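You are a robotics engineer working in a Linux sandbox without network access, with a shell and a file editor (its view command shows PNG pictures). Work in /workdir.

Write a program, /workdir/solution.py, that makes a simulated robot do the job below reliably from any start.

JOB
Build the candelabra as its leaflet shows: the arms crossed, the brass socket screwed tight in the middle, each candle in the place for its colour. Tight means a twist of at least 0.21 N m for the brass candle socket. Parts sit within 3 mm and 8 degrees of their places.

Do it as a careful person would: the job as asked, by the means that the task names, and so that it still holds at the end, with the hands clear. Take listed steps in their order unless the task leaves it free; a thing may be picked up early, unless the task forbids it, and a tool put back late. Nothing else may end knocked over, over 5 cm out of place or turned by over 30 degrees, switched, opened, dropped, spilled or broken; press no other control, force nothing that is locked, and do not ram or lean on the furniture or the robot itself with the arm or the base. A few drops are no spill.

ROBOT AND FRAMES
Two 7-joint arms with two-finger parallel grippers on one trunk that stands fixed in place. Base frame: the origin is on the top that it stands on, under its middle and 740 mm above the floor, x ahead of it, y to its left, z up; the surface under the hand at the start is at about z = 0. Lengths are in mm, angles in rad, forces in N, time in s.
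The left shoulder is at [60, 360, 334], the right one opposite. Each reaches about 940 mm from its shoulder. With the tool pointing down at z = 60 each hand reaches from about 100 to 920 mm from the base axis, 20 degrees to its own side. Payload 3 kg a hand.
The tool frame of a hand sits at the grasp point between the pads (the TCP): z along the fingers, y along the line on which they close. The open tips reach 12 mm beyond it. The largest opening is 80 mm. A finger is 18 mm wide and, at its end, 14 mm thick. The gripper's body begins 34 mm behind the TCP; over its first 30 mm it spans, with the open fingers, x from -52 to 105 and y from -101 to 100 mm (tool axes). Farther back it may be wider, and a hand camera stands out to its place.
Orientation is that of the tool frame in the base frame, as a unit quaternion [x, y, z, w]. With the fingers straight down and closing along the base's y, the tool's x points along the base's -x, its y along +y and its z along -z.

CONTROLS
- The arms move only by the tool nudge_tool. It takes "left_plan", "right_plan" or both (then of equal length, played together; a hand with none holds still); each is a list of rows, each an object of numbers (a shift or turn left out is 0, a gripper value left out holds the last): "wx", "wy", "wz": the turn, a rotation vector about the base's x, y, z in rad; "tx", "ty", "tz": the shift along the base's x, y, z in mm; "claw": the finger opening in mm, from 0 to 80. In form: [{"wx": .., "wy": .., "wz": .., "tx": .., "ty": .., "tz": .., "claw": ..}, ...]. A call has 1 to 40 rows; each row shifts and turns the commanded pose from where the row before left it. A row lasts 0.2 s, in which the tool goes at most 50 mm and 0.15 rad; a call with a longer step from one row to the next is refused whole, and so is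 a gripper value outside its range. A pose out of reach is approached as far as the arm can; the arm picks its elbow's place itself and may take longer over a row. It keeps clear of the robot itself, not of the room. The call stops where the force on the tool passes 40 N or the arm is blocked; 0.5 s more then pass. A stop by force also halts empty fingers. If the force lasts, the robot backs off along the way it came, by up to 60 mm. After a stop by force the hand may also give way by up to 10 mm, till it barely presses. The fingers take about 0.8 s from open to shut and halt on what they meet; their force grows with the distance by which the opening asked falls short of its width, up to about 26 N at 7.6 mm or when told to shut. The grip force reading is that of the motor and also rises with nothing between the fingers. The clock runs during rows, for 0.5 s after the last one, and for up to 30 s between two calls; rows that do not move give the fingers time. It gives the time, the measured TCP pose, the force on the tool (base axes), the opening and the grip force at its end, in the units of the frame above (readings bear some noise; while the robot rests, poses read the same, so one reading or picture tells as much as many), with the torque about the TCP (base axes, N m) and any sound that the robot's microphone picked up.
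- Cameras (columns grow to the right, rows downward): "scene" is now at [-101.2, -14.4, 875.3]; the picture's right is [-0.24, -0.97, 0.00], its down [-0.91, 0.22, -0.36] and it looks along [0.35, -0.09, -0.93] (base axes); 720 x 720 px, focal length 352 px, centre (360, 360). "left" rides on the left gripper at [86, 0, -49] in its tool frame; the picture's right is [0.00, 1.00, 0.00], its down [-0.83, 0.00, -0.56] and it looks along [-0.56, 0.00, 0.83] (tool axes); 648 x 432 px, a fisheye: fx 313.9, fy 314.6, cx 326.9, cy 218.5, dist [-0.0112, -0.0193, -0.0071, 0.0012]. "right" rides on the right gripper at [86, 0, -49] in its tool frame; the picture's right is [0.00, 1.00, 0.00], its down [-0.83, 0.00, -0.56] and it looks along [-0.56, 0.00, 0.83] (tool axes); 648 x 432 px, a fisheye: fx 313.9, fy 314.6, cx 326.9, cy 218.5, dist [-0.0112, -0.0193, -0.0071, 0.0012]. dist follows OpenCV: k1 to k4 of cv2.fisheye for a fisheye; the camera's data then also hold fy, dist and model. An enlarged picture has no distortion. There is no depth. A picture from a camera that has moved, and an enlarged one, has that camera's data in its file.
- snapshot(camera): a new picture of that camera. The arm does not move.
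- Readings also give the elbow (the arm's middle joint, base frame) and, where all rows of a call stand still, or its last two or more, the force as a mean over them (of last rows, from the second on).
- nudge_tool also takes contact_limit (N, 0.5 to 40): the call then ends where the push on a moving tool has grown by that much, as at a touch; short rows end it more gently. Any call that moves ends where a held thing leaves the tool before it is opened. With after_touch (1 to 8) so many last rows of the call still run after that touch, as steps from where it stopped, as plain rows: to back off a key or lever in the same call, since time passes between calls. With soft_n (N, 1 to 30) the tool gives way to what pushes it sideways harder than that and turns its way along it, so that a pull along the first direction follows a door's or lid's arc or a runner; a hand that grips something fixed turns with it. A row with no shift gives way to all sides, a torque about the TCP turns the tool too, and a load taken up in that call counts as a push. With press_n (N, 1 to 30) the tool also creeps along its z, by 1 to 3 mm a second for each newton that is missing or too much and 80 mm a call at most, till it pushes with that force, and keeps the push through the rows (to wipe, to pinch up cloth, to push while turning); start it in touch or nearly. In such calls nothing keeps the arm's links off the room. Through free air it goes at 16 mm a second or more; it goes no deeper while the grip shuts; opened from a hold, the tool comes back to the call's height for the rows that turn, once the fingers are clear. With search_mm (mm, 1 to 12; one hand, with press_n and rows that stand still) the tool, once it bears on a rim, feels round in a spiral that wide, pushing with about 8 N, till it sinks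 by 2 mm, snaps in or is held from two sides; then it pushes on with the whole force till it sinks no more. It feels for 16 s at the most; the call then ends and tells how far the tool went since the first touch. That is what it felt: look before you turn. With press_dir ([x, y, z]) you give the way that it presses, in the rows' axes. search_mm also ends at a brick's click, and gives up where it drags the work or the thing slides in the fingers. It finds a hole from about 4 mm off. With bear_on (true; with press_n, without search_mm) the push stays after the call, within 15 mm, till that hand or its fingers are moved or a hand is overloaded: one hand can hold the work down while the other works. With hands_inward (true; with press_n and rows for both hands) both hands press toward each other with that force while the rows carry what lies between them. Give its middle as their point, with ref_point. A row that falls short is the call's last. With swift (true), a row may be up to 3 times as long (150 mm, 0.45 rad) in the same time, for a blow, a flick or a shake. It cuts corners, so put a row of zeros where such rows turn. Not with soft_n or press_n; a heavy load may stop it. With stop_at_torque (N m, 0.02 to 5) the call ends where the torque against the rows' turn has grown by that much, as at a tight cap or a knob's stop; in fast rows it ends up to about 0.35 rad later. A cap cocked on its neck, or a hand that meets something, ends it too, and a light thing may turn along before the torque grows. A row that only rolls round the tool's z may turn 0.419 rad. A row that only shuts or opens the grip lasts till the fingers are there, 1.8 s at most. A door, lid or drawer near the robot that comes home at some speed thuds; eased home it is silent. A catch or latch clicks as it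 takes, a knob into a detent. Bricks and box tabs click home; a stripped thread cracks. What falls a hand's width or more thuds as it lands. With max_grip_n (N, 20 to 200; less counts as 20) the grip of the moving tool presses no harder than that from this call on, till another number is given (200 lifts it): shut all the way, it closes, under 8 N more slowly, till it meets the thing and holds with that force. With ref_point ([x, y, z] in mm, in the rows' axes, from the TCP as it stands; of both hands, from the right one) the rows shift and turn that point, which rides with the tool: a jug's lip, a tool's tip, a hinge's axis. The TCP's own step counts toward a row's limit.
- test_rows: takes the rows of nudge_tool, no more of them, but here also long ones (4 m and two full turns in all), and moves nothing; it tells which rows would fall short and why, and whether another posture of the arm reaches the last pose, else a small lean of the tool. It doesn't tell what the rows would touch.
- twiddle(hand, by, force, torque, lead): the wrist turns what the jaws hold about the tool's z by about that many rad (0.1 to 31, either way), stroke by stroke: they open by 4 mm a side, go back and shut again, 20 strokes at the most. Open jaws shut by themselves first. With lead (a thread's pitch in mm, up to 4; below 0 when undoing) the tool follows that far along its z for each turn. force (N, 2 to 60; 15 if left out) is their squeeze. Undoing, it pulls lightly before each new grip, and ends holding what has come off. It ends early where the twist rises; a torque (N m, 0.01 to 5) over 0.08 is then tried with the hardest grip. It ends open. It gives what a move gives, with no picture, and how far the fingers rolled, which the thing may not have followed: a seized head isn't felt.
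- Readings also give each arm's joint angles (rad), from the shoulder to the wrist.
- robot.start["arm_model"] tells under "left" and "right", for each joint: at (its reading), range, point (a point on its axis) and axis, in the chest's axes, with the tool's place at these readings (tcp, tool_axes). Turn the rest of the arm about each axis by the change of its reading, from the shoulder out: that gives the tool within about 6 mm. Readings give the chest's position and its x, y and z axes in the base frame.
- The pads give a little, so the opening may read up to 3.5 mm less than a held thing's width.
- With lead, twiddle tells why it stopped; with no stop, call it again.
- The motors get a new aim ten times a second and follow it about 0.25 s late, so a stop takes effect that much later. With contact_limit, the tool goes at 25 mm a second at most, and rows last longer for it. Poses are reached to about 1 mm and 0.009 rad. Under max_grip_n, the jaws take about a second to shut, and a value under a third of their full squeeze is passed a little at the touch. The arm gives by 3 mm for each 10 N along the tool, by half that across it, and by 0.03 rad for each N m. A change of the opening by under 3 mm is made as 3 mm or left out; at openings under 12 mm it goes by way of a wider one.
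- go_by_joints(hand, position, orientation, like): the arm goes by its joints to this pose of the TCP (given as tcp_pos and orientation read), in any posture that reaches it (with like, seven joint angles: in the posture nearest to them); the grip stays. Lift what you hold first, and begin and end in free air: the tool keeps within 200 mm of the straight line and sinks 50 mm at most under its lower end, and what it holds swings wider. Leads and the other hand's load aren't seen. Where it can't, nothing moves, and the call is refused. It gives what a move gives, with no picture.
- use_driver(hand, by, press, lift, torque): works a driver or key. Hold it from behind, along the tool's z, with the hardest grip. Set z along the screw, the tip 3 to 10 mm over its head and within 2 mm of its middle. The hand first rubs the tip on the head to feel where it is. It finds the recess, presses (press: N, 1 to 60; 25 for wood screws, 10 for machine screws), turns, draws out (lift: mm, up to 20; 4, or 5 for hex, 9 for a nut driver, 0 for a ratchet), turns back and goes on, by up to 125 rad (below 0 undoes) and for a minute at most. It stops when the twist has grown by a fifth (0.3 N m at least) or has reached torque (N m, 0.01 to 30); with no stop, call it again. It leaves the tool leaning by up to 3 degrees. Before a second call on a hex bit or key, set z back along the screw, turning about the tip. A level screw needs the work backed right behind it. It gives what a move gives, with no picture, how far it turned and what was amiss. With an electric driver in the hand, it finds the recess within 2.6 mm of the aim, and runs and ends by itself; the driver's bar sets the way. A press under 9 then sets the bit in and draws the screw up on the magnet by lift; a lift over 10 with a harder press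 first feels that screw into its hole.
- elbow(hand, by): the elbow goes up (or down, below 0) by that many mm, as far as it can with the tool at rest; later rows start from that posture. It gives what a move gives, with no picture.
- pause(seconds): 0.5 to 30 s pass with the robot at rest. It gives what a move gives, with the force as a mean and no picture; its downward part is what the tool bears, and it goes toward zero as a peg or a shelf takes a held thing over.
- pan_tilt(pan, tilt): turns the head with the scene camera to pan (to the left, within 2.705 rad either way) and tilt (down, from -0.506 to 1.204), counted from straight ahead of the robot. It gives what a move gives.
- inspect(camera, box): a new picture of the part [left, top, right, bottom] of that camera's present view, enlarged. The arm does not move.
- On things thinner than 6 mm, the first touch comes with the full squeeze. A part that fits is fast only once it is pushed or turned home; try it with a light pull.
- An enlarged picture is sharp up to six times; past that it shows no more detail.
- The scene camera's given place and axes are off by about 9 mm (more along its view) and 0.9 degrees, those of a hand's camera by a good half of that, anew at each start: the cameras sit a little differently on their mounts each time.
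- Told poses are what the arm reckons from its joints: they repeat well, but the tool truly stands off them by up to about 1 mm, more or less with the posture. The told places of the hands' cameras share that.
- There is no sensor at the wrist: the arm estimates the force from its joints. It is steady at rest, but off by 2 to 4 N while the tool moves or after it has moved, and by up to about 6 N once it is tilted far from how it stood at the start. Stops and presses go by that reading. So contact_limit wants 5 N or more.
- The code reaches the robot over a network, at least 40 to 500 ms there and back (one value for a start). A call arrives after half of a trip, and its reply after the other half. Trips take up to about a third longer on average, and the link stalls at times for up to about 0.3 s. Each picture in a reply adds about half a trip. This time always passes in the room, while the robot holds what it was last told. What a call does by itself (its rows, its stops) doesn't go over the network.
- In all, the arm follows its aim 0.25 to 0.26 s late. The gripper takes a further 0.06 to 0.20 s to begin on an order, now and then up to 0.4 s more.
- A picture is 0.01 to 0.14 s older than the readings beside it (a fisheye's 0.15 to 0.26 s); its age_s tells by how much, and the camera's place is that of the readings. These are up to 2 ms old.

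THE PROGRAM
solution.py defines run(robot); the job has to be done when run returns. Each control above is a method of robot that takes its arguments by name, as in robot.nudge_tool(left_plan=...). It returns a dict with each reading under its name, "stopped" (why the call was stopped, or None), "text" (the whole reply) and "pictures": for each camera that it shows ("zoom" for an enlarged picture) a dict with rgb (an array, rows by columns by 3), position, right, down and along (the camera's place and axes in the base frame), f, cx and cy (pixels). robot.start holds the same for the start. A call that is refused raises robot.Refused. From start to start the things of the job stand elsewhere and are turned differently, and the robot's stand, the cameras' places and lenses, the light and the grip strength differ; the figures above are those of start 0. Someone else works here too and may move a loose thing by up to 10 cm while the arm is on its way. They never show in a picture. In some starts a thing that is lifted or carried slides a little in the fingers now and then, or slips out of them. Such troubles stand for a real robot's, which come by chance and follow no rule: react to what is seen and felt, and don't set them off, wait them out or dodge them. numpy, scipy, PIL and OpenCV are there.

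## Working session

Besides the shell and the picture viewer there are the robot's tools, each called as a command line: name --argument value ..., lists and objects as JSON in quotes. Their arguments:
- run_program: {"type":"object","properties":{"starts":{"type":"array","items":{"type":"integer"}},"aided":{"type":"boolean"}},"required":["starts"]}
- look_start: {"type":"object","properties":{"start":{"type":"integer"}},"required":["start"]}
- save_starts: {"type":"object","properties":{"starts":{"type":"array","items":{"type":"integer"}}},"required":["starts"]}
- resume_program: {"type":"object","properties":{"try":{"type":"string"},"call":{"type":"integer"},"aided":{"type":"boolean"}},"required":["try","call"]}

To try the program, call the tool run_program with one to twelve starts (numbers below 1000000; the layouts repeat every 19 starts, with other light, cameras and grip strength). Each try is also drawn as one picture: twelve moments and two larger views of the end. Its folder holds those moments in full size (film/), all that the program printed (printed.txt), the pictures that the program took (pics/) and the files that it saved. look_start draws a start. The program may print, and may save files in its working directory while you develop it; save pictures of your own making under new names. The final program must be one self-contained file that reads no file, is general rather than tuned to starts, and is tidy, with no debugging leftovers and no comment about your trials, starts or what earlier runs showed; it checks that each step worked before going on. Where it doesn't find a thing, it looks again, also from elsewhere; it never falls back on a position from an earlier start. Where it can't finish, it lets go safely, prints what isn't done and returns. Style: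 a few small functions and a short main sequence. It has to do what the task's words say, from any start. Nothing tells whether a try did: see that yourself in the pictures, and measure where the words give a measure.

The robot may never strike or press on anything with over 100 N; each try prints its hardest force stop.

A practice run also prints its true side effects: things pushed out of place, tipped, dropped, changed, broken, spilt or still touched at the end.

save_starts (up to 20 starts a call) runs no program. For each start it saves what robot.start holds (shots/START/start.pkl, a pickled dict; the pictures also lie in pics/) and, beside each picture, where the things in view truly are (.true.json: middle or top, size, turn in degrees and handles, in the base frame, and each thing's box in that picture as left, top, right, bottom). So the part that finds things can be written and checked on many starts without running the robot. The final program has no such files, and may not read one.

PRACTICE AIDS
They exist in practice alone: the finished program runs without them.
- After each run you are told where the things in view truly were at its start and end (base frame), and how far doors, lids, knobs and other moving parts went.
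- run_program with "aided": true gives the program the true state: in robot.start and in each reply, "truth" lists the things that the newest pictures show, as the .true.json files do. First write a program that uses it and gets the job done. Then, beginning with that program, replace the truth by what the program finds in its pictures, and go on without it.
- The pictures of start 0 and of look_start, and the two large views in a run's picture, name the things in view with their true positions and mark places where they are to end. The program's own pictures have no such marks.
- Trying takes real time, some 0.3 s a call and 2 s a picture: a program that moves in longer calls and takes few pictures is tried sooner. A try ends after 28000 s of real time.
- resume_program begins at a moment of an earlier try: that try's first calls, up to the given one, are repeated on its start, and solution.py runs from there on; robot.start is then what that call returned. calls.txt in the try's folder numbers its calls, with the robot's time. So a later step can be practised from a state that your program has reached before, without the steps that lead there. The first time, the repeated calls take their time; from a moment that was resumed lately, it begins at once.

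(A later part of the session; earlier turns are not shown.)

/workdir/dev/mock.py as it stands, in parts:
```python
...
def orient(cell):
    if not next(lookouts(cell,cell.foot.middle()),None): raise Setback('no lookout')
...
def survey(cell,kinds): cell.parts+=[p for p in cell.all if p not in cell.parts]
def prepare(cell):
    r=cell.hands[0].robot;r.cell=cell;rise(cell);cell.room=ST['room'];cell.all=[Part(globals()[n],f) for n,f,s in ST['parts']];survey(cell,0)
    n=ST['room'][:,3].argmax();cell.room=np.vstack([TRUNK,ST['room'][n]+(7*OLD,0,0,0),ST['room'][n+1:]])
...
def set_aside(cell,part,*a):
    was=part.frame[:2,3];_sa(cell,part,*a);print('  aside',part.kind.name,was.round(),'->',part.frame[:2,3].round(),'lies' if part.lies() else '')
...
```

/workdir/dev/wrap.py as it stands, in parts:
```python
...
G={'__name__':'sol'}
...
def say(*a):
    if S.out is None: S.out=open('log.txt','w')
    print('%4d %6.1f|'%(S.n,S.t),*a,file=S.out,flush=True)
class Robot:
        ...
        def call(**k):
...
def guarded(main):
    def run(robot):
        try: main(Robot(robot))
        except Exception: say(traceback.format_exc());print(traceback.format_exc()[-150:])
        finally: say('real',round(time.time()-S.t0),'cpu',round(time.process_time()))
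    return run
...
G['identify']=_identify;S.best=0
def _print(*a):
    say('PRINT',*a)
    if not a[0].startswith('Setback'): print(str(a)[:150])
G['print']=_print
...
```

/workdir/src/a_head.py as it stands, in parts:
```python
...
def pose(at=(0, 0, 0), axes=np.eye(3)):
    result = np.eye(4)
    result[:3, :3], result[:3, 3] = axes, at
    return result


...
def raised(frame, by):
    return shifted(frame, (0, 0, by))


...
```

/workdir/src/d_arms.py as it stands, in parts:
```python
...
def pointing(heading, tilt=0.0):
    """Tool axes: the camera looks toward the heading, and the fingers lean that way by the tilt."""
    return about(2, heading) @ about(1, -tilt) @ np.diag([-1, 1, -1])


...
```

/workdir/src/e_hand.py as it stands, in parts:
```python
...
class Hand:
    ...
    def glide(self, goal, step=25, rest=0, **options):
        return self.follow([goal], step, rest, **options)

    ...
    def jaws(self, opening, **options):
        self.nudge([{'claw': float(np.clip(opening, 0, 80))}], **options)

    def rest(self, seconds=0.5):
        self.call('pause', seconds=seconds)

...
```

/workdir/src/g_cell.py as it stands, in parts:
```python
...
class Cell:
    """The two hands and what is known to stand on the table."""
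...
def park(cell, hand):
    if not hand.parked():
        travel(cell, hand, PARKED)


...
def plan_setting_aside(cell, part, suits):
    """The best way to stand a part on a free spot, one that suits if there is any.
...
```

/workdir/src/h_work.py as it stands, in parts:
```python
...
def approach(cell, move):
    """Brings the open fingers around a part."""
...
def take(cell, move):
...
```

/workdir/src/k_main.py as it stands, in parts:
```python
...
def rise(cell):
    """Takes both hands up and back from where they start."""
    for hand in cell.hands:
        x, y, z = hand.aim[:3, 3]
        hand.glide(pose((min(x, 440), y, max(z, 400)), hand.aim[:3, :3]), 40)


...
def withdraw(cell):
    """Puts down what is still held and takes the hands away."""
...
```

View /workdir/dev/a.png

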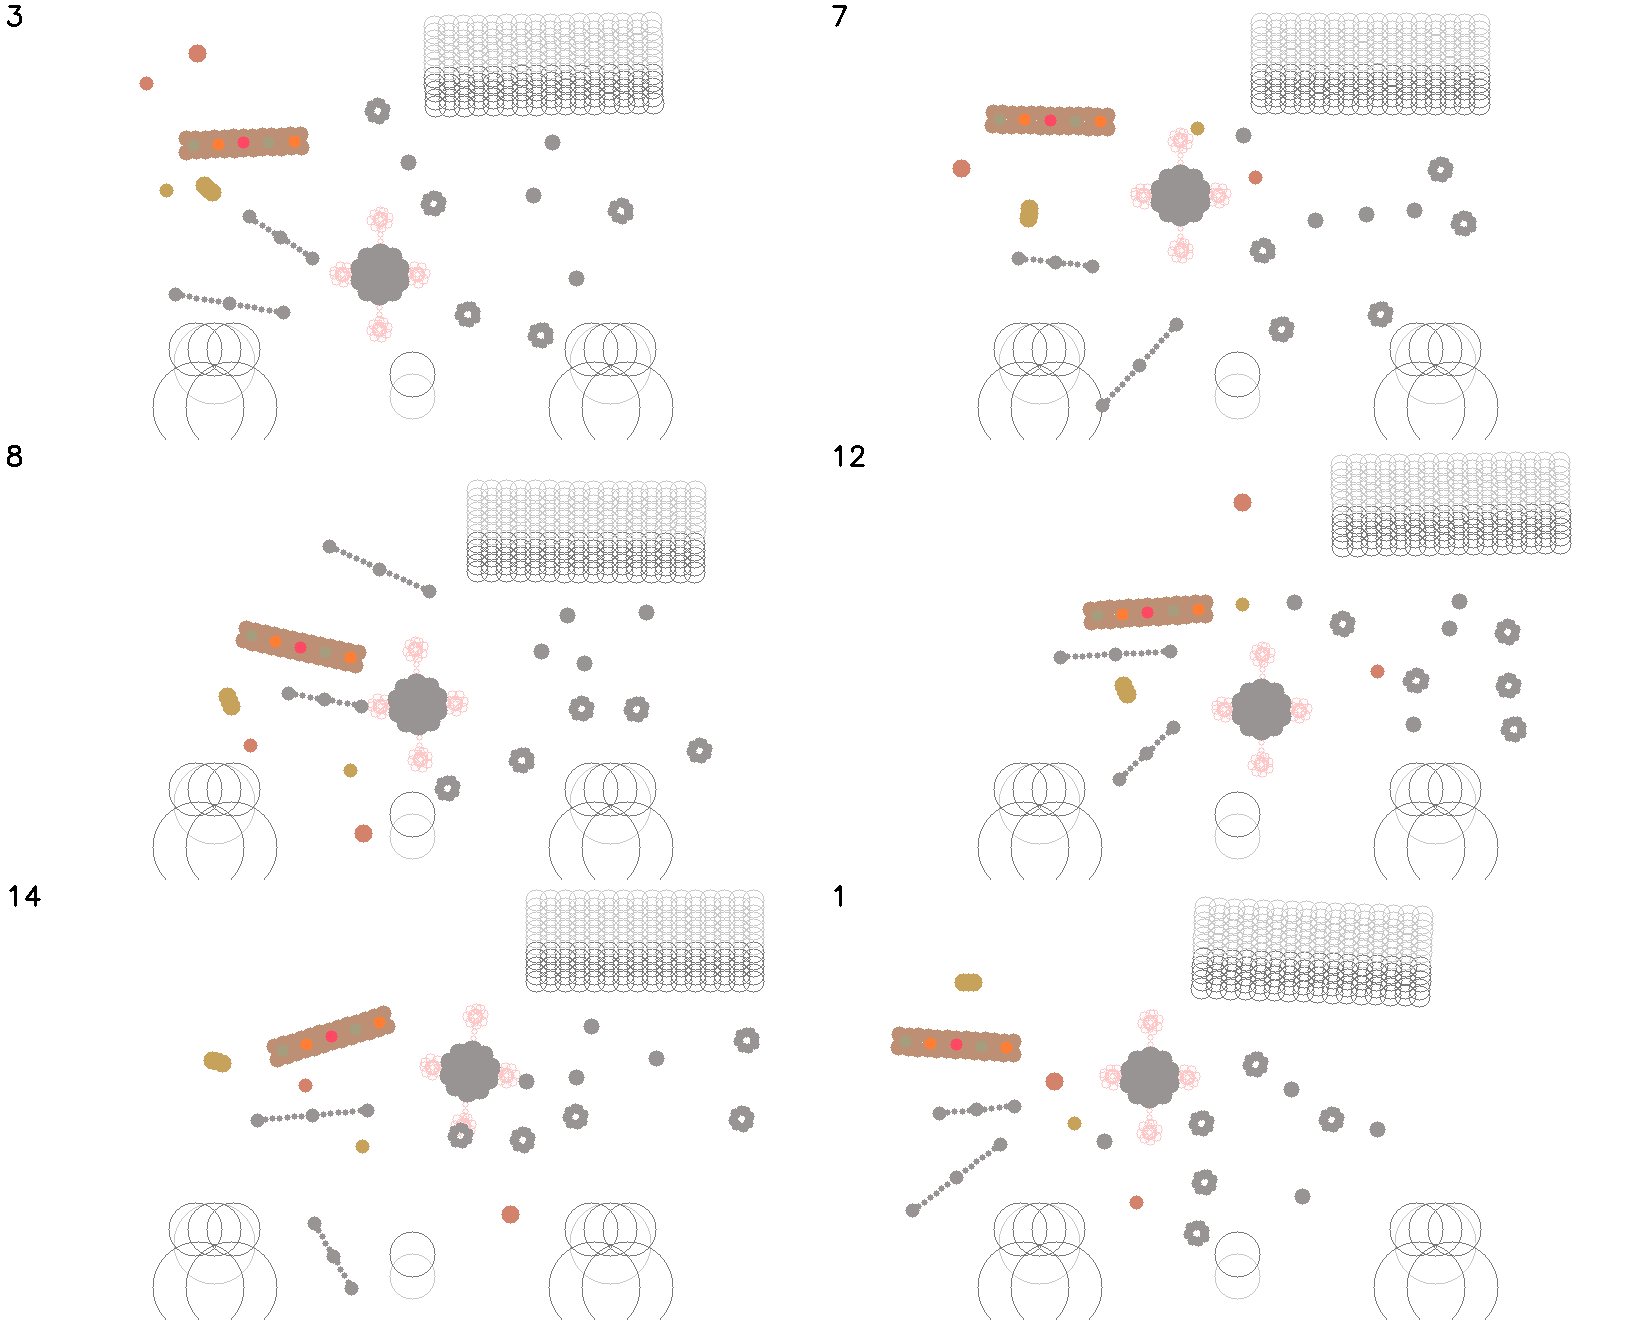

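```bash
cd /workdir; cat > solution.py <<'EOF'
import sys,os; sys.path.insert(0,'/workdir/dev')
os.environ['OMP_NUM_THREADS']=os.environ['OPENBLAS_NUM_THREADS']='1'
import wrap; from wrap import say,describe,checkpoint
globals().update({k:v for k,v in wrap.G.items() if not k.startswith('__') and k!='print'})
K=int(os.getcwd().split('start')[-1])
def go(hand,T):
    try:
        hand.call('go_by_joints',hand=hand.side,position=T[:3,3].tolist(),orientation=Rotation.from_matrix(T[:3,:3]).as_quat().tolist());hand.aim=hand.tool;return True
    except hand.robot.Refused: return False
def main(robot):
    cell=Cell(robot);right,left=cell.hands
    if K==0:
        rise(cell);park(cell,left);right.jaws(10)
        go(right,pose((365,-400,200),pointing(0)));go(right,pose((365,-400,100),pointing(0)))
        say('through the foot');go(right,pose((365,-60,100),pointing(0)))
        go(right,pose((400,-300,300),pointing(0)))
        say('into leaflet');go(right,pose((640,-300,150),pointing(0)))
        go(right,pose((400,-300,300),pointing(0)))
        for z in (60,40,30,20,15,10): say('low',z);go(right,pose((450,-20,z),pointing(0)))
        return
    prepare(cell);survey(cell,KINDS);orient(cell)
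    m=plan_setting_aside(cell,cell.foot,lambda f:True);hand=m.hand
    cell.handled=cell.foot;approach(cell,m)
    for i in range(3):
        hand.glide(raised(hand.aim,20));hand.rest(1);hand.glide(raised(hand.aim,-20));hand.rest(1)
    take(cell,m)
    for i in range(3):
        hand.glide(raised(hand.aim,20));hand.rest(1);hand.glide(raised(hand.aim,-20));hand.rest(1)
    set_aside(cell,cell.foot);orient(cell);withdraw(cell)
run=wrap.guarded(main)
EOF
sed -i "s/^def _print(\*a):/import builtins\ndef _print(*a):/; s/print(str(a)\[:150\])/builtins.print(' '.join(map(str,a))[:110])/" dev/wrap.py
```

```text
(no output)
```

run_program --starts '[0,11]'

```text
start 0: the program ran to its end; ended at 28 s after 16 calls; force stops 4, the hardest at 52 N; side effects: cb candle4 is still touched; picture: runs/018_start0/film.png
truly, at the start (base frame, mm): candelabra foot middle [365.0, -228.0, 67.0], turned -72.0 degrees; long wooden bead middle [294.0, 277.0, 17.0], turned -40.0 degrees; long candle arm middle [254.0, 0.0, 13.0], turned -6.0 degrees; round wooden bead middle [251.0, -154.0, 13.0], turned 72.0 degrees; short candle arm middle [567.0, 180.0, 13.0], turned -128.0 degrees; brass collar middle [514.0, -45.0, 6.0], turned -167.0 degrees; drip pan middle [179.0, -148.0, 5.0], turned 23.0 degrees; drip pan middle [204.0, -335.0, 5.0], turned 81.0 degrees; silver candle socket middle [576.0, -143.0, 20.0], turned 11.0 degrees; drip pan middle [285.0, -600.0, 5.0], turned 72.0 degrees; silver candle socket middle [429.0, -392.0, 20.0], turned -42.0 degrees; silver candle socket middle [331.0, -403.0, 20.0], turned 121.0 degrees; drip pan middle [177.0, -228.0, 5.0], turned -89.0 degrees; red dinner candle middle [452.0, 149.0, 50.0], turned -97.0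 degrees; cream dinner candle middle [464.0, 240.0, 50.0], turned -97.0 degrees; cream dinner candle middle [446.0, 104.0, 50.0], turned -97.0 degrees
truly, at the end (base frame, mm): candelabra foot middle [365.0, -228.0, 67.0], turned -72.0 degrees; long wooden bead middle [294.0, 277.0, 17.0], turned -40.0 degrees; long candle arm middle [254.0, 0.0, 13.0], turned -6.0 degrees; round wooden bead middle [251.0, -154.0, 13.0], turned 72.0 degrees; short candle arm middle [567.0, 180.0, 13.0], turned -128.0 degrees; brass collar middle [514.0, -45.0, 6.0], turned -167.0 degrees; drip pan middle [179.0, -148.0, 5.0], turned 23.0 degrees; drip pan middle [204.0, -335.0, 5.0], turned 81.0 degrees; silver candle socket middle [576.0, -143.0, 20.0], turned 11.0 degrees; silver candle socket middle [429.0, -392.0, 20.0], turned -42.0 degrees; silver candle socket middle [331.0, -403.0, 20.0], turned 121.0 degrees; drip pan middle [177.0, -228.0, 5.0], turned -89.0 degrees; silver candle socket middle [220.0, -441.0, 20.0], turned 13.0 degrees; red dinner candle middle [443.0, 149.0, 50.0], turned -102.0 degrees; cream dinner candle middle [462.0, 239.0, 50.0], turned -102.0 degrees; cream dinner candle middle [434.0, 104.0, 50.0], turned -102.0 degrees

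start 11: the program ran to its end; ended at 184 s after 162 calls; force stops 0; side effects: none; picture: runs/018_start11/film.png
truly, at the start (base frame, mm): candelabra foot middle [273.0, -45.0, 67.0], turned -3.0 degrees; long wooden bead middle [448.0, 0.0, 17.0], turned 0.0 degrees; long candle arm middle [219.0, 331.0, 13.0], turned -55.0 degrees; round wooden bead middle [555.0, 372.0, 13.0], turned -116.0 degrees; short candle arm middle [140.0, 27.0, 13.0], turned 82.0 degrees; brass collar middle [522.0, 254.0, 6.0], turned -144.0 degrees; drip pan middle [151.0, -164.0, 5.0], turned -72.0 degrees; drip pan middle [251.0, -494.0, 5.0], turned -53.0 degrees; silver candle socket middle [538.0, -62.0, 20.0], turned 92.0 degrees; drip pan middle [190.0, -246.0, 5.0], turned -86.0 degrees; silver candle socket middle [364.0, -290.0, 20.0], turned 55.0 degrees; drip pan middle [421.0, -146.0, 5.0], turned -75.0 degrees; silver candle socket middle [425.0, -363.0, 20.0], turned 126.0 degrees; drip pan middle [339.0, -212.0, 5.0], turned -139.0 degrees; silver candle socket middle [376.0, -433.0, 20.0], turned -83.0 degrees; red dinner candle middle [421.0, 244.0, 50.0], turned -103.0 degrees
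truly, at the end (base frame, mm): candelabra foot middle [290.0, -81.0, 67.0], turned 0.0 degrees; long wooden bead middle [448.0, 0.0, 17.0], turned 0.0 degrees; long candle arm middle [219.0, 331.0, 13.0], turned -55.0 degrees; round wooden bead middle [555.0, 372.0, 13.0], turned -116.0 degrees; short candle arm middle [140.0, 27.0, 13.0], turned 82.0 degrees; brass collar middle [522.0, 254.0, 6.0], turned -144.0 degrees; drip pan middle [151.0, -164.0, 5.0], turned -72.0 degrees; drip pan middle [251.0, -494.0, 5.0], turned -53.0 degrees; silver candle socket middle [538.0, -62.0, 20.0], turned 92.0 degrees; drip pan middle [190.0, -246.0, 5.0], turned -86.0 degrees; silver candle socket middle [364.0, -290.0, 20.0], turned 55.0 degrees; drip pan middle [421.0, -146.0, 5.0], turned -75.0 degrees; silver candle socket middle [425.0, -363.0, 20.0], turned 126.0 degrees; drip pan middle [339.0, -212.0, 5.0], turned -139.0 degrees; silver candle socket middle [376.0, -433.0, 20.0], turned -83.0 degrees; red dinner candle middle [421.0, 244.0, 50.0], turned -103.0 degrees
```

```bash
cd /workdir; ls; ls runs | tail -20; cat solution.py; dev/w 018_start0 | head -80
```

```text
dev
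pics
runs
shots
solution.py
src
start0
015_start11
015_start16
015_start2
015_start5
015_start6
015_start9
016_start0
016_start1
016_start2
016_start3
017_start1
017_start10
017_start12
017_start14
017_start3
017_start4
017_start7
017_start8
018_start0
018_start11
import sys,os; sys.path.insert(0,'/workdir/dev')
os.environ['OMP_NUM_THREADS']=os.environ['OPENBLAS_NUM_THREADS']='1'
import wrap; from wrap import say,describe,checkpoint
globals().update({k:v for k,v in wrap.G.items() if not k.startswith('__') and k!='print'})
K=int(os.getcwd().split('start')[-1])
def go(hand,T):
    try:
        hand.call('go_by_joints',hand=hand.side,position=T[:3,3].tolist(),orientation=Rotation.from_matrix(T[:3,:3]).as_quat().tolist());hand.aim=hand.tool;return True
    except hand.robot.Refused: return False
def main(robot):
    cell=Cell(robot);right,left=cell.hands
    if K==0:
        rise(cell);park(cell,left);right.jaws(10)
        go(right,pose((365,-400,200),pointing(0)));go(right,pose((365,-400,100),pointing(0)))
        say('through the foot');go(right,pose((365,-60,100),pointing(0)))
        go(right,pose((400,-300,300),pointing(0)))
        say('into leaflet');go(right,pose((640,-300,150),pointing(0)))
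        go(right,pose((400,-300,300),pointing(0)))
        for z in (60,40,30,20,15,10): say('low',z);go(right,pose((450,-20,z),pointing(0)))
        return
    prepare(cell);survey(cell,KINDS);orient(cell)
    m=plan_setting_aside(cell,cell.foot,lambda f:True);hand=m.hand
    cell.handled=cell.foot;approach(cell,m)
    for i in range(3):
        hand.glide(raised(hand.aim,20));hand.rest(1);hand.glide(raised(hand.aim,-20));hand.rest(1)
    take(cell,m)
    for i in range(3):
        hand.glide(raised(hand.aim,20));hand.rest(1);hand.glide(raised(hand.aim,-20));hand.rest(1)
    set_aside(cell,cell.foot);orient(cell);withdraw(cell)
run=wrap.guarded(main)
1 r by=[-152.5 0. 106.9] -> [440.0 -301.2 399.8] F [-0.6 -1.0 1.4] gap 79.9 0.0 
2 l by=[-82.3 0. 60.4] -> [439.5 183.9 400.2] F [2.5 0.1 -1.1] gap 79.9 0.0 
3 go_by l [370.72 794.5 584.69] -> [370.8 794.3 584.7] F [4.1 -2.8 0.0] gap 79.9 0.1 q [-0.94 -0.5 -0.01 2.35 -0.02 0.3 0.01] 
4 r claw=10.0 -> [440.4 -301.1 399.5] F [-0.3 -0.7 1.7] gap 10.4 0.0 
5 go_by r [365.0 -400.0 200.0] -> [364.9 -399.8 199.7] F [0.8 0.4 0.7] gap 10.4 0.0 q [-1.1 -1.01 1.13 2.89 1.01 1.13 -0.85] 
6 go_by r [365.0 -400.0 100.0] -> [365.2 -399.7 100.3] F [0.5 -0.9 0.6] gap 10.4 0.1 q [-1.35 -0.76 1.58 2.89 1.32 0.79 -0.99] 
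6 through the foot
7 go_by r [365.0 -60.0 100.0] -> [364.6 -59.7 100.0] F [-0.1 -0.5 1.4] gap 10.4 0.0 q [0.47 0.14 0.29 2.64 -0.11 0.37 0.86] 
8 go_by r [400.0 -300.0 300.0] -> [399.7 -300.0 300.2] F [0.4 1.3 -0.4] gap 10.4 0.1 q [0.03 -0.61 0.14 2.73 0.1 1.02 0.09] 
8 into leaflet
9 go_by r [640.0 -300.0 150.0] -> [627.4 -296.8 177.7] F [-3.2 0.7 2.8] gap 10.4 0.3 q [0.15 0.27 -0.05 2.14 0.04 0.73 0.09] STOPPED stopped: the force on the tool passed
10 go_by r [400.0 -300.0 300.0] -> [400.1 -300.1 300.3] F [1.0 0.5 -0.1] gap 10.4 0.1 q [0.03 -0.61 0.14 2.73 0.1 1.01 0.09] stops so far: 1 the hardest at 52 N
10 low 60
11 go_by r [450.0 -20.0 60.0] -> [450.3 -20.0 60.4] F [0.5 0.4 2.8] gap 10.4 0.0 q [0.86 0.42 -0.13 2.32 0.14 0.41 0.61] stops so far: 1 the hardest at 52 N
11 low 40
12 go_by r [450.0 -20.0 40.0] -> [454.0 -16.1 55.6] F [-0.1 -0.9 27.5] gap 10.4 0.1 q [0.83 0.44 -0.09 2.33 0.25 0.33 0.51] stops so far: 1 the hardest at 52 N
12 low 30
13 go_by r [450.0 -20.0 30.0] -> [455.7 -15.2 54.5] F [1.4 0.1 0.5] gap 10.4 0.0 q [0.79 0.44 -0.05 2.33 0.28 0.3 0.47] STOPPED stopped: the force on the tool passed its 
13 low 20
14 go_by r [450.0 -20.0 20.0] -> [458.8 -12.0 53.8] F [0.4 -0.9 1.9] gap 10.4 0.0 q [0.78 0.45 -0.05 2.32 0.28 0.3 0.47] STOPPED stopped: the force on the tool passed its
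14 low 15
15 go_by r [450.0 -20.0 15.0] -> [461.0 -9.5 52.7] F [0.0 0.6 1.5] gap 10.4 0.1 q [0.77 0.46 -0.04 2.31 0.28 0.3 0.47] STOPPED stopped: the force on the tool passed its l
15 low 10
16 go_by r [450.0 -20.0 10.0] -> [450.4 -19.1 12.4] F [-0.5 1.8 7.1] gap 10.1 0.0 q [0.87 0.55 -0.12 2.29 0.21 0.31 0.57] stops so far: 4 the hardest at 52 N
16 real 23 cpu 1
```

```bash
cd /workdir; dev/w 018_start11 | tail -50; wc -l src/*
```

```text
108 fit orient_stem peg [273.07 -44.92 0.15] yaw -0.068 moved [-0.3 0.39 0.15] seen 0.79
113 l claw=25.0 -> [273.2 -44.7 183.6] F [1.5 0.9 -1.1] gap 25.0 0.2 
114 go_by l [273.07 -44.92 159.0] -> [273.1 -44.7 159.3] F [2.0 1.1 1.4] gap 25.0 0.0 q [0.95 0.04 0.14 2.54 -0.01 0.56 -0.55] 
116 fit locate FOOT [273.02 -44.95 -0.02] yaw -0.015 moved [-0.05 -0.03 -0.02] seen 0.60
117 l by=[-0.05 -0.03 -28.02 0. 0. 0.05] -> [273.4 -44.7 131.1] F [0.6 1.6 1.4] gap 25.0 0.0 
118 l cl=10 by=[0. 0. -22.] -> [273.5 -44.6 109.4] F [-0.1 0.7 1.2] gap 25.0 0.0 
119 l by=[0. 0. 20.] -> [272.8 -44.2 129.3] F [1.7 0.3 -0.1] gap 25.0 0.2 
120 pause l seconds=1 -> [273.0 -44.1 129.1] F [2.1 0.7 0.1] gap 25.0 0.0 
121 l by=[0. 0. -20.] -> [273.2 -44.3 109.1] F [-0.2 1.4 2.5] gap 25.0 0.0 
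122 pause l seconds=1 -> [273.1 -44.2 109.1] F [-0.6 1.6 2.6] gap 25.0 0.1 
123 l by=[0. 0. 20.] -> [272.7 -43.9 129.2] F [0.1 1.4 0.7] gap 25.0 0.0 
124 pause l seconds=1 -> [272.8 -44.0 129.0] F [0.0 1.2 0.8] gap 25.0 0.1 
125 l by=[0. 0. -20.] -> [272.9 -43.8 109.1] F [-0.2 1.7 0.4] gap 25.0 0.0 
126 pause l seconds=1 -> [272.9 -43.8 109.3] F [0.0 1.4 0.4] gap 25.0 0.1 
127 l by=[0. 0. 20.] -> [272.7 -43.8 129.8] F [1.3 0.4 0.6] gap 25.0 0.0 
128 pause l seconds=1 -> [272.8 -43.8 129.6] F [1.1 0.5 0.7] gap 25.0 0.0 
129 l by=[0. 0. -20.] -> [273.0 -44.8 109.3] F [0.4 1.0 1.1] gap 25.0 0.0 
130 pause l seconds=1 -> [273.0 -44.6 109.4] F [0.0 0.4 1.1] gap 25.0 0.1 
130 TAKE left foot cost 0.3 at [273.02 -44.95] -> [290. -80. 0.]
131 go_by l [273.02 -44.95 158.98] -> [272.6 -44.2 158.8] F [0.2 -0.1 0.0] gap 25.0 0.0 q [0.99 0.04 0.1 2.54 -0.01 0.56 -0.5] 
133 fit locate FOOT [272.97 -44.73 0.15] yaw -0.074 moved [-0.05 0.22 0.17] seen 0.62
134 l by=[-0.05 0.22 -27.83 0. 0. -0.06] -> [272.6 -44.4 131.3] F [0.2 2.4 1.8] gap 25.0 0.0 
135 l cl=10 by=[0. 0. -22.] -> [272.5 -44.5 109.5] F [0.8 2.2 4.1] gap 25.0 0.1 
136 l claw=0.0 -> [272.8 -43.7 109.5] F [0.8 2.2 3.3] gap 9.0 30.8 
137 l by=[0. 0. 45.] -> [273.5 -45.4 153.9] F [1.1 2.0 -11.0] gap 9.0 30.9 
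138 l by=[0. 0. 20.] -> [272.9 -44.9 173.9] F [-1.3 2.0 -12.3] gap 9.0 31.2 
139 pause l seconds=1 -> [273.1 -45.1 173.9] F [-1.1 1.6 -12.0] gap 9.0 30.5 
140 l by=[0. 0. -20.] -> [273.3 -45.3 154.0] F [1.1 1.4 -8.1] gap 9.0 31.3 
141 pause l seconds=1 -> [273.1 -45.2 153.8] F [1.2 1.1 -8.5] gap 9.0 30.9 
142 l by=[0. 0. 20.] -> [272.7 -45.3 173.9] F [1.0 2.7 -12.2] gap 9.0 31.1 
143 pause l seconds=1 -> [272.9 -45.0 174.2] F [1.3 2.6 -11.3] gap 9.0 31.1 
144 l by=[0. 0. -20.] -> [273.0 -45.3 154.2] F [1.8 0.1 -8.5] gap 9.0 31.3 
145 pause l seconds=1 -> [272.9 -45.1 154.1] F [1.7 0.0 -9.0] gap 9.0 31.0 
146 l by=[0. 0. 20.] -> [273.2 -45.2 173.8] F [1.0 1.0 -10.1] gap 9.0 30.5 
147 pause l seconds=1 -> [273.2 -45.3 173.7] F [0.9 1.1 -10.0] gap 9.0 31.1 
148 l by=[0. 0. -20.] -> [273.4 -45.3 154.4] F [0.0 2.6 -12.1] gap 9.0 31.1 
149 pause l seconds=1 -> [273.3 -45.1 154.3] F [-0.1 2.6 -12.0] gap 9.0 31.1 
149 SET_ASIDE foot [272.97 -44.73 0.15] yaw -0.074
151 TAKE left foot cost 0.1 at [272.97 -44.73] -> [290. -80. 0.]
152 go_by l [289.75 -78.99 159.35] -> [289.3 -79.6 159.6] F [0.3 1.3 -12.1] gap 9.0 30.6 q [1.16 0.13 -0.07 2.41 0.01 0.6 -0.48] 
153 l by=[0. 0. -38.] -> [290.0 -78.8 120.6] F [-0.1 -0.2 -9.8] gap 9.0 30.6 
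154 l cl=8 by=[0. 0. -13.] -> [289.7 -79.0 109.7] F [1.1 0.9 -8.2] gap 9.0 31.2 STOPPED row 6: contact 
155 l claw=21.0 -> [289.7 -79.1 109.8] F [2.1 0.3 0.7] gap 21.0 0.1 
156 l by=[0. 0. 49.65] -> [289.7 -79.2 159.4] F [1.4 0.7 -0.3] gap 21.0 0.1 
158 go_by l [290.0 -80.0 183.0] -> [290.2 -80.4 183.3] F [-1.6 1.7 -1.6] gap 21.0 0.0 q [1.18 0.08 -0.09 2.4 0.01 0.66 0.79] 
160 fit orient_stem peg [289.75 -80.28 0.12] yaw -0.008 moved [-0.25 -0.28 0.12] seen 0.76
160 WITHDRAW 
161 go_by l [613.77 320.86 372.8] -> [614.2 320.8 373.6] F [-0.6 1.5 1.0] gap 21.0 0.1 q [0.13 -0.21 -0.06 2.37 -0. 0.48 0.4] 
162 go_by l [370.72 794.5 584.69] -> [371.0 794.3 585.2] F [1.0 1.9 1.1] gap 21.0 0.0 q [-0.93 -0.5 -0.01 2.35 -0.01 0.3 0.01] 
162 real 211 cpu 23
   91 src/a_head.py
  113 src/b_shapes.py
  146 src/c_vision.py
  139 src/d_arms.py
  120 src/e_hand.py
   91 src/f_parts.py
  298 src/g_cell.py
  181 src/h_work.py
  197 src/i_survey.py
   35 src/j_calibrate.py
  119 src/k_main.py
 1530 total
```

```bash
cd /workdir/src; cat a_head* b_shapes* c_vision*
```

```text
"""Builds the candelabra of the leaflet with two arms and their hand cameras.

Lengths are in mm, angles in rad. A pose is a 4 x 4 matrix in the base frame.
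"""
from collections import Counter
from copy import copy
from dataclasses import dataclass
from itertools import accumulate, islice, product

import cv2
import numpy as np
from numpy.linalg import inv, norm
from scipy.optimize import least_squares
from scipy.sparse.csgraph import dijkstra
from scipy.spatial.distance import cdist
from scipy.spatial.transform import Rotation


class Setback(Exception):
    """A step went wrong in a way that another try may mend."""


# ---------------------------------------------------------------- geometry

def pose(at=(0, 0, 0), axes=np.eye(3)):
    result = np.eye(4)
    result[:3, :3], result[:3, 3] = axes, at
    return result


def turn(vector):
    return Rotation.from_rotvec(vector).as_matrix()


def about(axis, angle):
    """Rotation matrices about x (0), y (1) or z (2), for one angle or many."""
    i, j = (axis + 1) % 3, (axis + 2) % 3
    result = np.zeros(np.shape(angle) + (3, 3))
    result[..., axis, axis] = 1
    result[..., i, i] = result[..., j, j] = np.cos(angle)
    result[..., j, i], result[..., i, j] = np.sin(angle), -np.sin(angle)
    return result


def upright(at, yaw=0.0):
    return pose(at, about(2, yaw))


def shifted(frame, by):
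    return pose(frame[:3, 3] + by, frame[:3, :3])


def raised(frame, by):
    return shifted(frame, (0, 0, by))


def rolled(frame, by):
    return pose(frame[:3, 3], about(2, by) @ frame[:3, :3])


def carry(frame, points):
    return np.asarray(points) @ frame[:3, :3].T + frame[:3, 3]


def yaw_of(frame):
    return np.arctan2(frame[1, 0], frame[0, 0])


def lean_of(frame):
    return np.arccos(np.clip(frame[2, 2], -1, 1))


def unit(vectors):
    return vectors / np.maximum(norm(vectors, axis=-1, keepdims=True), 1e-9)


def difference(start, end):
    """The shift and the rotation vector that take one pose to another."""
    return np.r_[end[:3, 3] - start[:3, 3], Rotation.from_matrix(end[:3, :3] @ start[:3, :3].T).as_rotvec()]


def label(frame):
    return (np.round(frame, 2) + 0.0).tobytes()


def grid(reach, step):
    """Offsets on a lattice; reach and step hold one value for each axis."""
    axes = [s * np.arange(-round(r / s), round(r / s) + 1) for r, s in np.broadcast(reach, step)]
    return np.stack(np.meshgrid(*axes), -1).reshape(-1, len(axes))


# ---------------------------------------------------------------- shapes of the parts

def ring(radius, z):
    """Points and tangents of a level circle."""
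    angle = np.linspace(0, 2 * np.pi, int(np.clip(4 * radius, 24, 60)), endpoint=False)
    c, s = np.cos(angle), np.sin(angle)
    return np.c_[radius * c, radius * s, z + 0 * c], np.c_[-s, c, 0 * c]


def line(start, end):
    count = int(np.clip(norm(end - start), 8, 30))
    return np.linspace(start, end, count + 4)[2:-2], np.tile(unit(end - start), (count, 1))


def joined(edges):
    return tuple(map(np.vstack, zip(*edges)))


class Turned:
    """A round solid. Outside and bore are profiles of (radius, height); rims are its sharp circles."""

    def __init__(self, outside, rims, bore=((0, 0),)):
        self.outside, self.bore = np.array(outside, float).T, np.array(bore, float).T
        self.rims = joined([ring(*rim) for rim in rims])

    def holds(self, points):
        radius, z = norm(points[..., :2], axis=-1), points[..., 2]
        outer = np.interp(z, *self.outside[::-1], left=0, right=0)
        return (radius < outer - 0.15) & (radius > np.interp(z, *self.bore[::-1]) - 0.01)

    def edges(self, eye):
        """The rims, and the outline where the lines of sight graze the solid."""
        z = np.linspace(*self.outside[1, [0, -1]], 26)[1:-1]
        below, radius, above = (np.interp(z + dz, *self.outside[::-1]) for dz in (-0.01, 0, 0.01))
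        slope = (above - below) / 0.02
        cosine = (radius + slope * (eye[2] - z)) / max(norm(eye[:2]), 1e-6)
        z, radius, slope, cosine = (np.tile(v[abs(cosine) < 1], 2) for v in (z, radius, slope, cosine))
        angle = np.arctan2(eye[1], eye[0]) + np.arccos(cosine) * np.repeat([1, -1], len(z) // 2)
        points = np.c_[radius * np.cos(angle), radius * np.sin(angle), z]
        tangents = unit(np.cross(np.c_[np.cos(angle), np.sin(angle), -slope], eye - points))
        return joined([self.rims, (points, tangents)])


class Block:
    """A box around the z axis. Only the edges of its top are looked for."""

    def __init__(self, length, width, bottom, top):
        self.low, self.high = np.array([-length / 2, -width / 2, bottom]), np.array([length / 2, width / 2, top])
        corners = self.high * np.array([(1, 1, 1), (-1, 1, 1), (-1, -1, 1), (1, -1, 1)])
        self.lines = joined(map(line, corners, np.roll(corners, 1, 0)))

    def holds(self, points):
        return ((points > self.low + 0.05) & (points < self.high - 0.05)).all(-1)

    def edges(self, eye):
        return self.lines


class Sheet:
    """A leaning sheet that stands on the y axis. Its bottom edge and the lower part of its sides are looked for."""

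    def __init__(self, width, slant):
        left = np.array([0, width / 2, 0])
        self.lines = joined([line(left, 0 * left), line(-left, 0 * left), line(left, left + slant / 2), line(-left, slant / 2 - left)])

    def holds(self, points):
        return np.zeros(points.shape[:-1], bool)

    def edges(self, eye):
        return self.lines


class Compound:
    """Solids in a row, each given with its place along x."""

    def __init__(self, *pieces):
        self.pieces = [(solid, np.array([x, 0, 0])) for solid, x in pieces]

    def holds(self, points):
        return np.any([solid.holds(points - at) for solid, at in self.pieces], 0)

    def edges(self, eye):
        found = [(solid.edges(eye - at), at) for solid, at in self.pieces]
        return joined([(points + at, tangents) for (points, tangents), at in found])


def socket_shape(cup, mouth):
    return Turned([(11.5, 0), (11.5, 3), (8, 6), (8, 11), (cup - 0.9, 15), (cup, 19), (cup, 36.3), (cup + 1, 38.5), (cup + 1, 40)],
                  [(11.5, 0), (11.5, 3), (8, 6), (4.2, 0), (cup - 0.9, 15), (cup + 1, 40), (mouth, 40)],
                  [(4.2, 0), (4.2, 14), (0, 14.1), (0, 18), (mouth - 1, 18.1), (mouth - 1, 38), (mouth, 40)])


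def bead_shape(face, belly, height):
    z = np.linspace(0, height, 13)
    radius = np.sqrt(belly ** 2 - (belly ** 2 - face ** 2) * (2 * z / height - 1) ** 2)
    return Turned(np.c_[radius, z], product((face, 6.33), (0, height)), [(6.33, 0)])


def arm_shape(reach):
    return Compound((HUB, 0), (Block(9.7, 9.7, 5, 9), 0), (Block(2 * reach, 10.6, 0, 8.3), 0), (ARM_END, reach), (ARM_END, -reach))


BASE = Turned([(54.7, 0), (54.7, 5.7), (46, 11), (44.2, 13.6), (20, 22), (14, 26), (15, 29.5)], [(54.7, 5.7), (44.25, 13.6), (15, 29.5)])
THREAD = Turned([(3.98, 120), (3.98, 132.3), (3, 134)], [(3, 134)])
HUB = Turned([(13.96, 0), (13.96, 9)], [(13.96, 0), (13.96, 9)])
PIN = Turned([(3.96, 3), (3.96, 14.3), (2.8, 16)], [(2.8, 16)])
ARM_END = Turned([(12, 0), (12, 8.2), (11.3, 9), (3.96, 9.01), (3.96, 23.3), (2.8, 25)], [(11.9, 0), (11.55, 8.6), (2.8, 25)])
DISH = Turned([(22.9, 0), (22.9, 9)], [(22.92, 9), (21.57, 9), (4.54, 3)], [(4.5, 0), (4.5, 3), (21.6, 3.5), (21.6, 9)])
RING = Turned([(11.9, 0), (11.9, 11.5), (11.45, 12)], [(11.87, 0.2), (11.44, 12), (6.81, 12)], [(6.4, 11.5), (6.81, 12)])
TAPER = Turned([(10.5, 0), (10.5, 78), (4, 89), (0.6, 90), (0.6, 98)], [(10.5, 0), (10.5, 78)])
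STEM = Compound((Block(8.82, 8.82, 29.5, 119.5), 0), (THREAD, 0))
SLANT = np.array([160, 0, 277])
LEAFLET = Sheet(425, SLANT)
# ---------------------------------------------------------------- fitting shapes to pictures

class View:
    """A picture with its camera; mount is the camera's true pose in its told one."""

    def __init__(self, picture, mount):
        axes = np.column_stack([picture['right'], picture['down'], picture['along']])
        self.told = pose(picture['position'], Rotation.from_matrix(axes).as_matrix())
        self.frame = self.told @ mount
        self.eye = self.frame[:3, 3]
        self.rgb = picture['rgb']
        self.focus = np.array([picture['f'], picture.get('fy', picture['f'])])
        self.centre = np.array([picture['cx'], picture['cy']])
        self.fisheye = picture['dist'] if picture.get('model') == 'fisheye' else None
        self.blurs = {}
        self.cover = np.zeros((0, 4))

    def bent(self, angle):
        """Distance from the picture's centre, in focal lengths, of a ray at this angle."""
        if self.fisheye is None:
            return np.tan(np.minimum(angle, 1.5))
        return angle * (1 + sum(k * angle ** (2 * n + 2) for n, k in enumerate(self.fisheye)))

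    def project(self, points):
        local = (points - self.eye) @ self.frame[:3, :3]
        if self.fisheye is None:
            return self.centre + self.focus * local[..., :2] / np.maximum(local[..., 2:], 1)
        angle = np.arctan2(norm(local[..., :2], axis=-1, keepdims=True), local[..., 2:])
        return self.centre + self.focus * unit(local[..., :2]) * self.bent(np.minimum(angle, 1.35))

    def rays(self, pixels):
        flat = (pixels - self.centre) / self.focus
        angles = np.linspace(0, 1.35, 2000)
        angle = np.interp(norm(flat, axis=-1, keepdims=True), self.bent(angles), angles)
        return np.concatenate([unit(flat) * np.sin(angle), np.cos(angle)], -1) @ self.frame[:3, :3].T

    def on_level(self, pixels, z):
        rays = self.rays(pixels)
        return self.eye + rays * (z - self.eye[2]) / np.minimum(rays[..., 2:], -0.02)

    def shows(self, pixels):
        return ((pixels > 2) & (pixels < np.array(self.rgb.shape[1::-1]) - 3)).all(-1)

    def covered(self, points):
        """Marks the points that lie in or behind a ball of the cover."""
        rays, centres = unit(points - self.eye), self.cover[:, :3] - self.eye
        depth = np.clip(rays @ centres.T, 0, norm(points - self.eye, axis=1, keepdims=True))
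        return (norm(depth[..., None] * rays[:, None] - centres, axis=2) < self.cover[:, 3]).any(1)

    def pixels_per_mm(self, point):
        return self.focus[0] / norm(point - self.eye)

    def edge_map(self, blur):
        """The structure tensor (xx, xy, yy) of the colours, scaled to the height of a step."""
        blur = round(max(blur, 0.8), 1)
        if blur not in self.blurs:
            smooth = cv2.GaussianBlur(self.rgb.astype(np.float32), (0, 0), blur) * (1.25 * np.hypot(blur, 0.8))
            dx, dy = (cv2.Sobel(smooth, -1, a, 1 - a, ksize=1) for a in (1, 0))
            self.blurs[blur] = np.dstack([(a * b).mean(2) for a, b in ((dx, dx), (dx, dy), (dy, dy))])
        return self.blurs[blur]

    def contrast(self, pixels, normals, blur):
        """Height of the step in colour across the normals, less that along them."""
        maps = pixels.astype(np.float32)
        xx, xy, yy = cv2.split(cv2.remap(self.edge_map(blur), maps, None, cv2.INTER_LINEAR))
        nx, ny = normals[..., 0], normals[..., 1]
        across = np.maximum(xx * nx * nx + 2 * xy * nx * ny + yy * ny * ny, 0)
        return np.maximum(np.sqrt(across) - 1.5 * np.sqrt(np.maximum(xx + yy - across, 0)), 0)


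def model_edges(shape, frame, view):
    """The shape's edges that the view shows: points, tangents, pixels and normals in the picture."""
    eye = carry(inv(frame), view.eye)
    points, tangents = shape.edges(eye)
    hidden = shape.holds(points[:, None] + np.geomspace(0.6, 90, 24)[:, None] * unit(eye - points)[:, None]).any(1)
    points, tangents = carry(frame, points[~hidden]), tangents[~hidden] @ frame[:3, :3].T
    pixels = view.project(points)
    along = unit(view.project(points + 0.01 * tangents) - pixels)
    keep = view.shows(pixels) & ~view.covered(points)
    return points[keep], tangents[keep], pixels[keep], along[keep, ::-1] * (1, -1)


def likely_poses(shape, frames, view, offsets, blur_mm, count):
    """The few shifted frames whose edges fall best on edges of the picture."""
    peaks = []
    for frame in frames:
        points, _, _, normals = model_edges(shape, frame, view)
        if len(points) < 12:
            continue
        every = slice(None, None, len(points) // 120 + 1)
        blur = blur_mm * view.pixels_per_mm(frame[:3, 3])
        contrast = np.vstack([view.contrast(view.project(points[every] + some[:, None]), normals[every], blur)
                              for some in np.array_split(offsets, len(offsets) // 4000 + 1)])
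        score = (contrast / (contrast + 15)).mean(1)
        for _ in range(count):
            best = score.argmax()
            peaks.append((score[best], shifted(frame, offsets[best])))
            score[norm(offsets - offsets[best], axis=1) <= 3 * blur_mm] = -1
    return [frame for score, frame in sorted(peaks, key=lambda peak: -peak[0])[:count] if score > 0]


def edge_residuals(shape, frame, view, window):
    """For each model edge: its distance from the nearest strong edge, and how a move changes that."""
    points, tangents, pixels, normals = model_edges(shape, frame, view)
    if not len(points):
        return np.zeros(0), np.zeros((0, 6))
    scale = view.pixels_per_mm(frame[:3, 3])
    width = max(window * scale, 2)
    steps = np.linspace(-width, width, 25)
    contrast = view.contrast(pixels[:, None] + steps[:, None] * normals[:, None], normals[:, None], 0.12 * scale)
    before, here, after = contrast[:, :-2], contrast[:, 1:-1], contrast[:, 2:]
    merit = np.sqrt(here) * np.exp(-(steps[1:-1] / width) ** 2) * ((here >= before) & (here >= after) & (here > 6))
    pick = np.arange(len(points)), merit.argmax(1)
    bend = np.minimum(before - 2 * here + after, -1e-6)[pick]
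    found = steps[pick[1] + 1] + (steps[1] - steps[0]) * np.clip(0.5 * (before - after)[pick] / bend, -1, 1)
    planes = unit(np.cross(view.rays(pixels + found[:, None] * normals), tangents))
    distance = np.where(merit[pick] > 0, ((points - view.eye) * planes).sum(1), 99)
    return distance, np.hstack([planes, np.cross(points - frame[:3, 3], planes)])


def refine(shape, frame, views, slack, axes=np.eye(3), windows=(0.9, 0.7, 0.5, 0.4, 0.4)):
    """Moves the frame till its edges fit. Slack tells how far it may shift along and turn about the axes."""
    freedom = np.kron(np.eye(2), axes) * slack
    grain = max(1.0, 4 / min(view.pixels_per_mm(frame[:3, 3]) for view in views))
    moved, weight = np.zeros(6), np.zeros(1)
    for window in grain * np.array(windows):
        distance, slope = map(np.concatenate, zip(*(edge_residuals(shape, frame, v, window) for v in views)))
        if len(distance) < 12:
            return frame, 0.0
        slope, step = slope @ freedom, np.zeros(6)
        for _ in range(3):
            weight = 1 / (1 + ((distance + slope @ step) / (0.4 * window)) ** 2) ** 2
            trust = weight / 0.3 ** 2
            step = -np.linalg.solve((slope.T * trust) @ slope + np.eye(6), slope.T @ (trust * distance) + moved)
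        moved += step
        change = freedom @ step
        frame = pose(frame[:3, 3] + change[:3], turn(change[3:]) @ frame[:3, :3])
    return frame, weight.mean()


def fit(shape, frames, view, offsets, slack, axes=np.eye(3), blur_mm=0.4):
    """Searches the offsets from the frames for the shape. Gives its pose and the share of its edges seen."""
    found = [refine(shape, frame, [view], slack, axes) for frame in likely_poses(shape, frames, view, offsets, blur_mm, 3)]
    return max(found, key=lambda result: result[1], default=(frames[0], 0.0))
```

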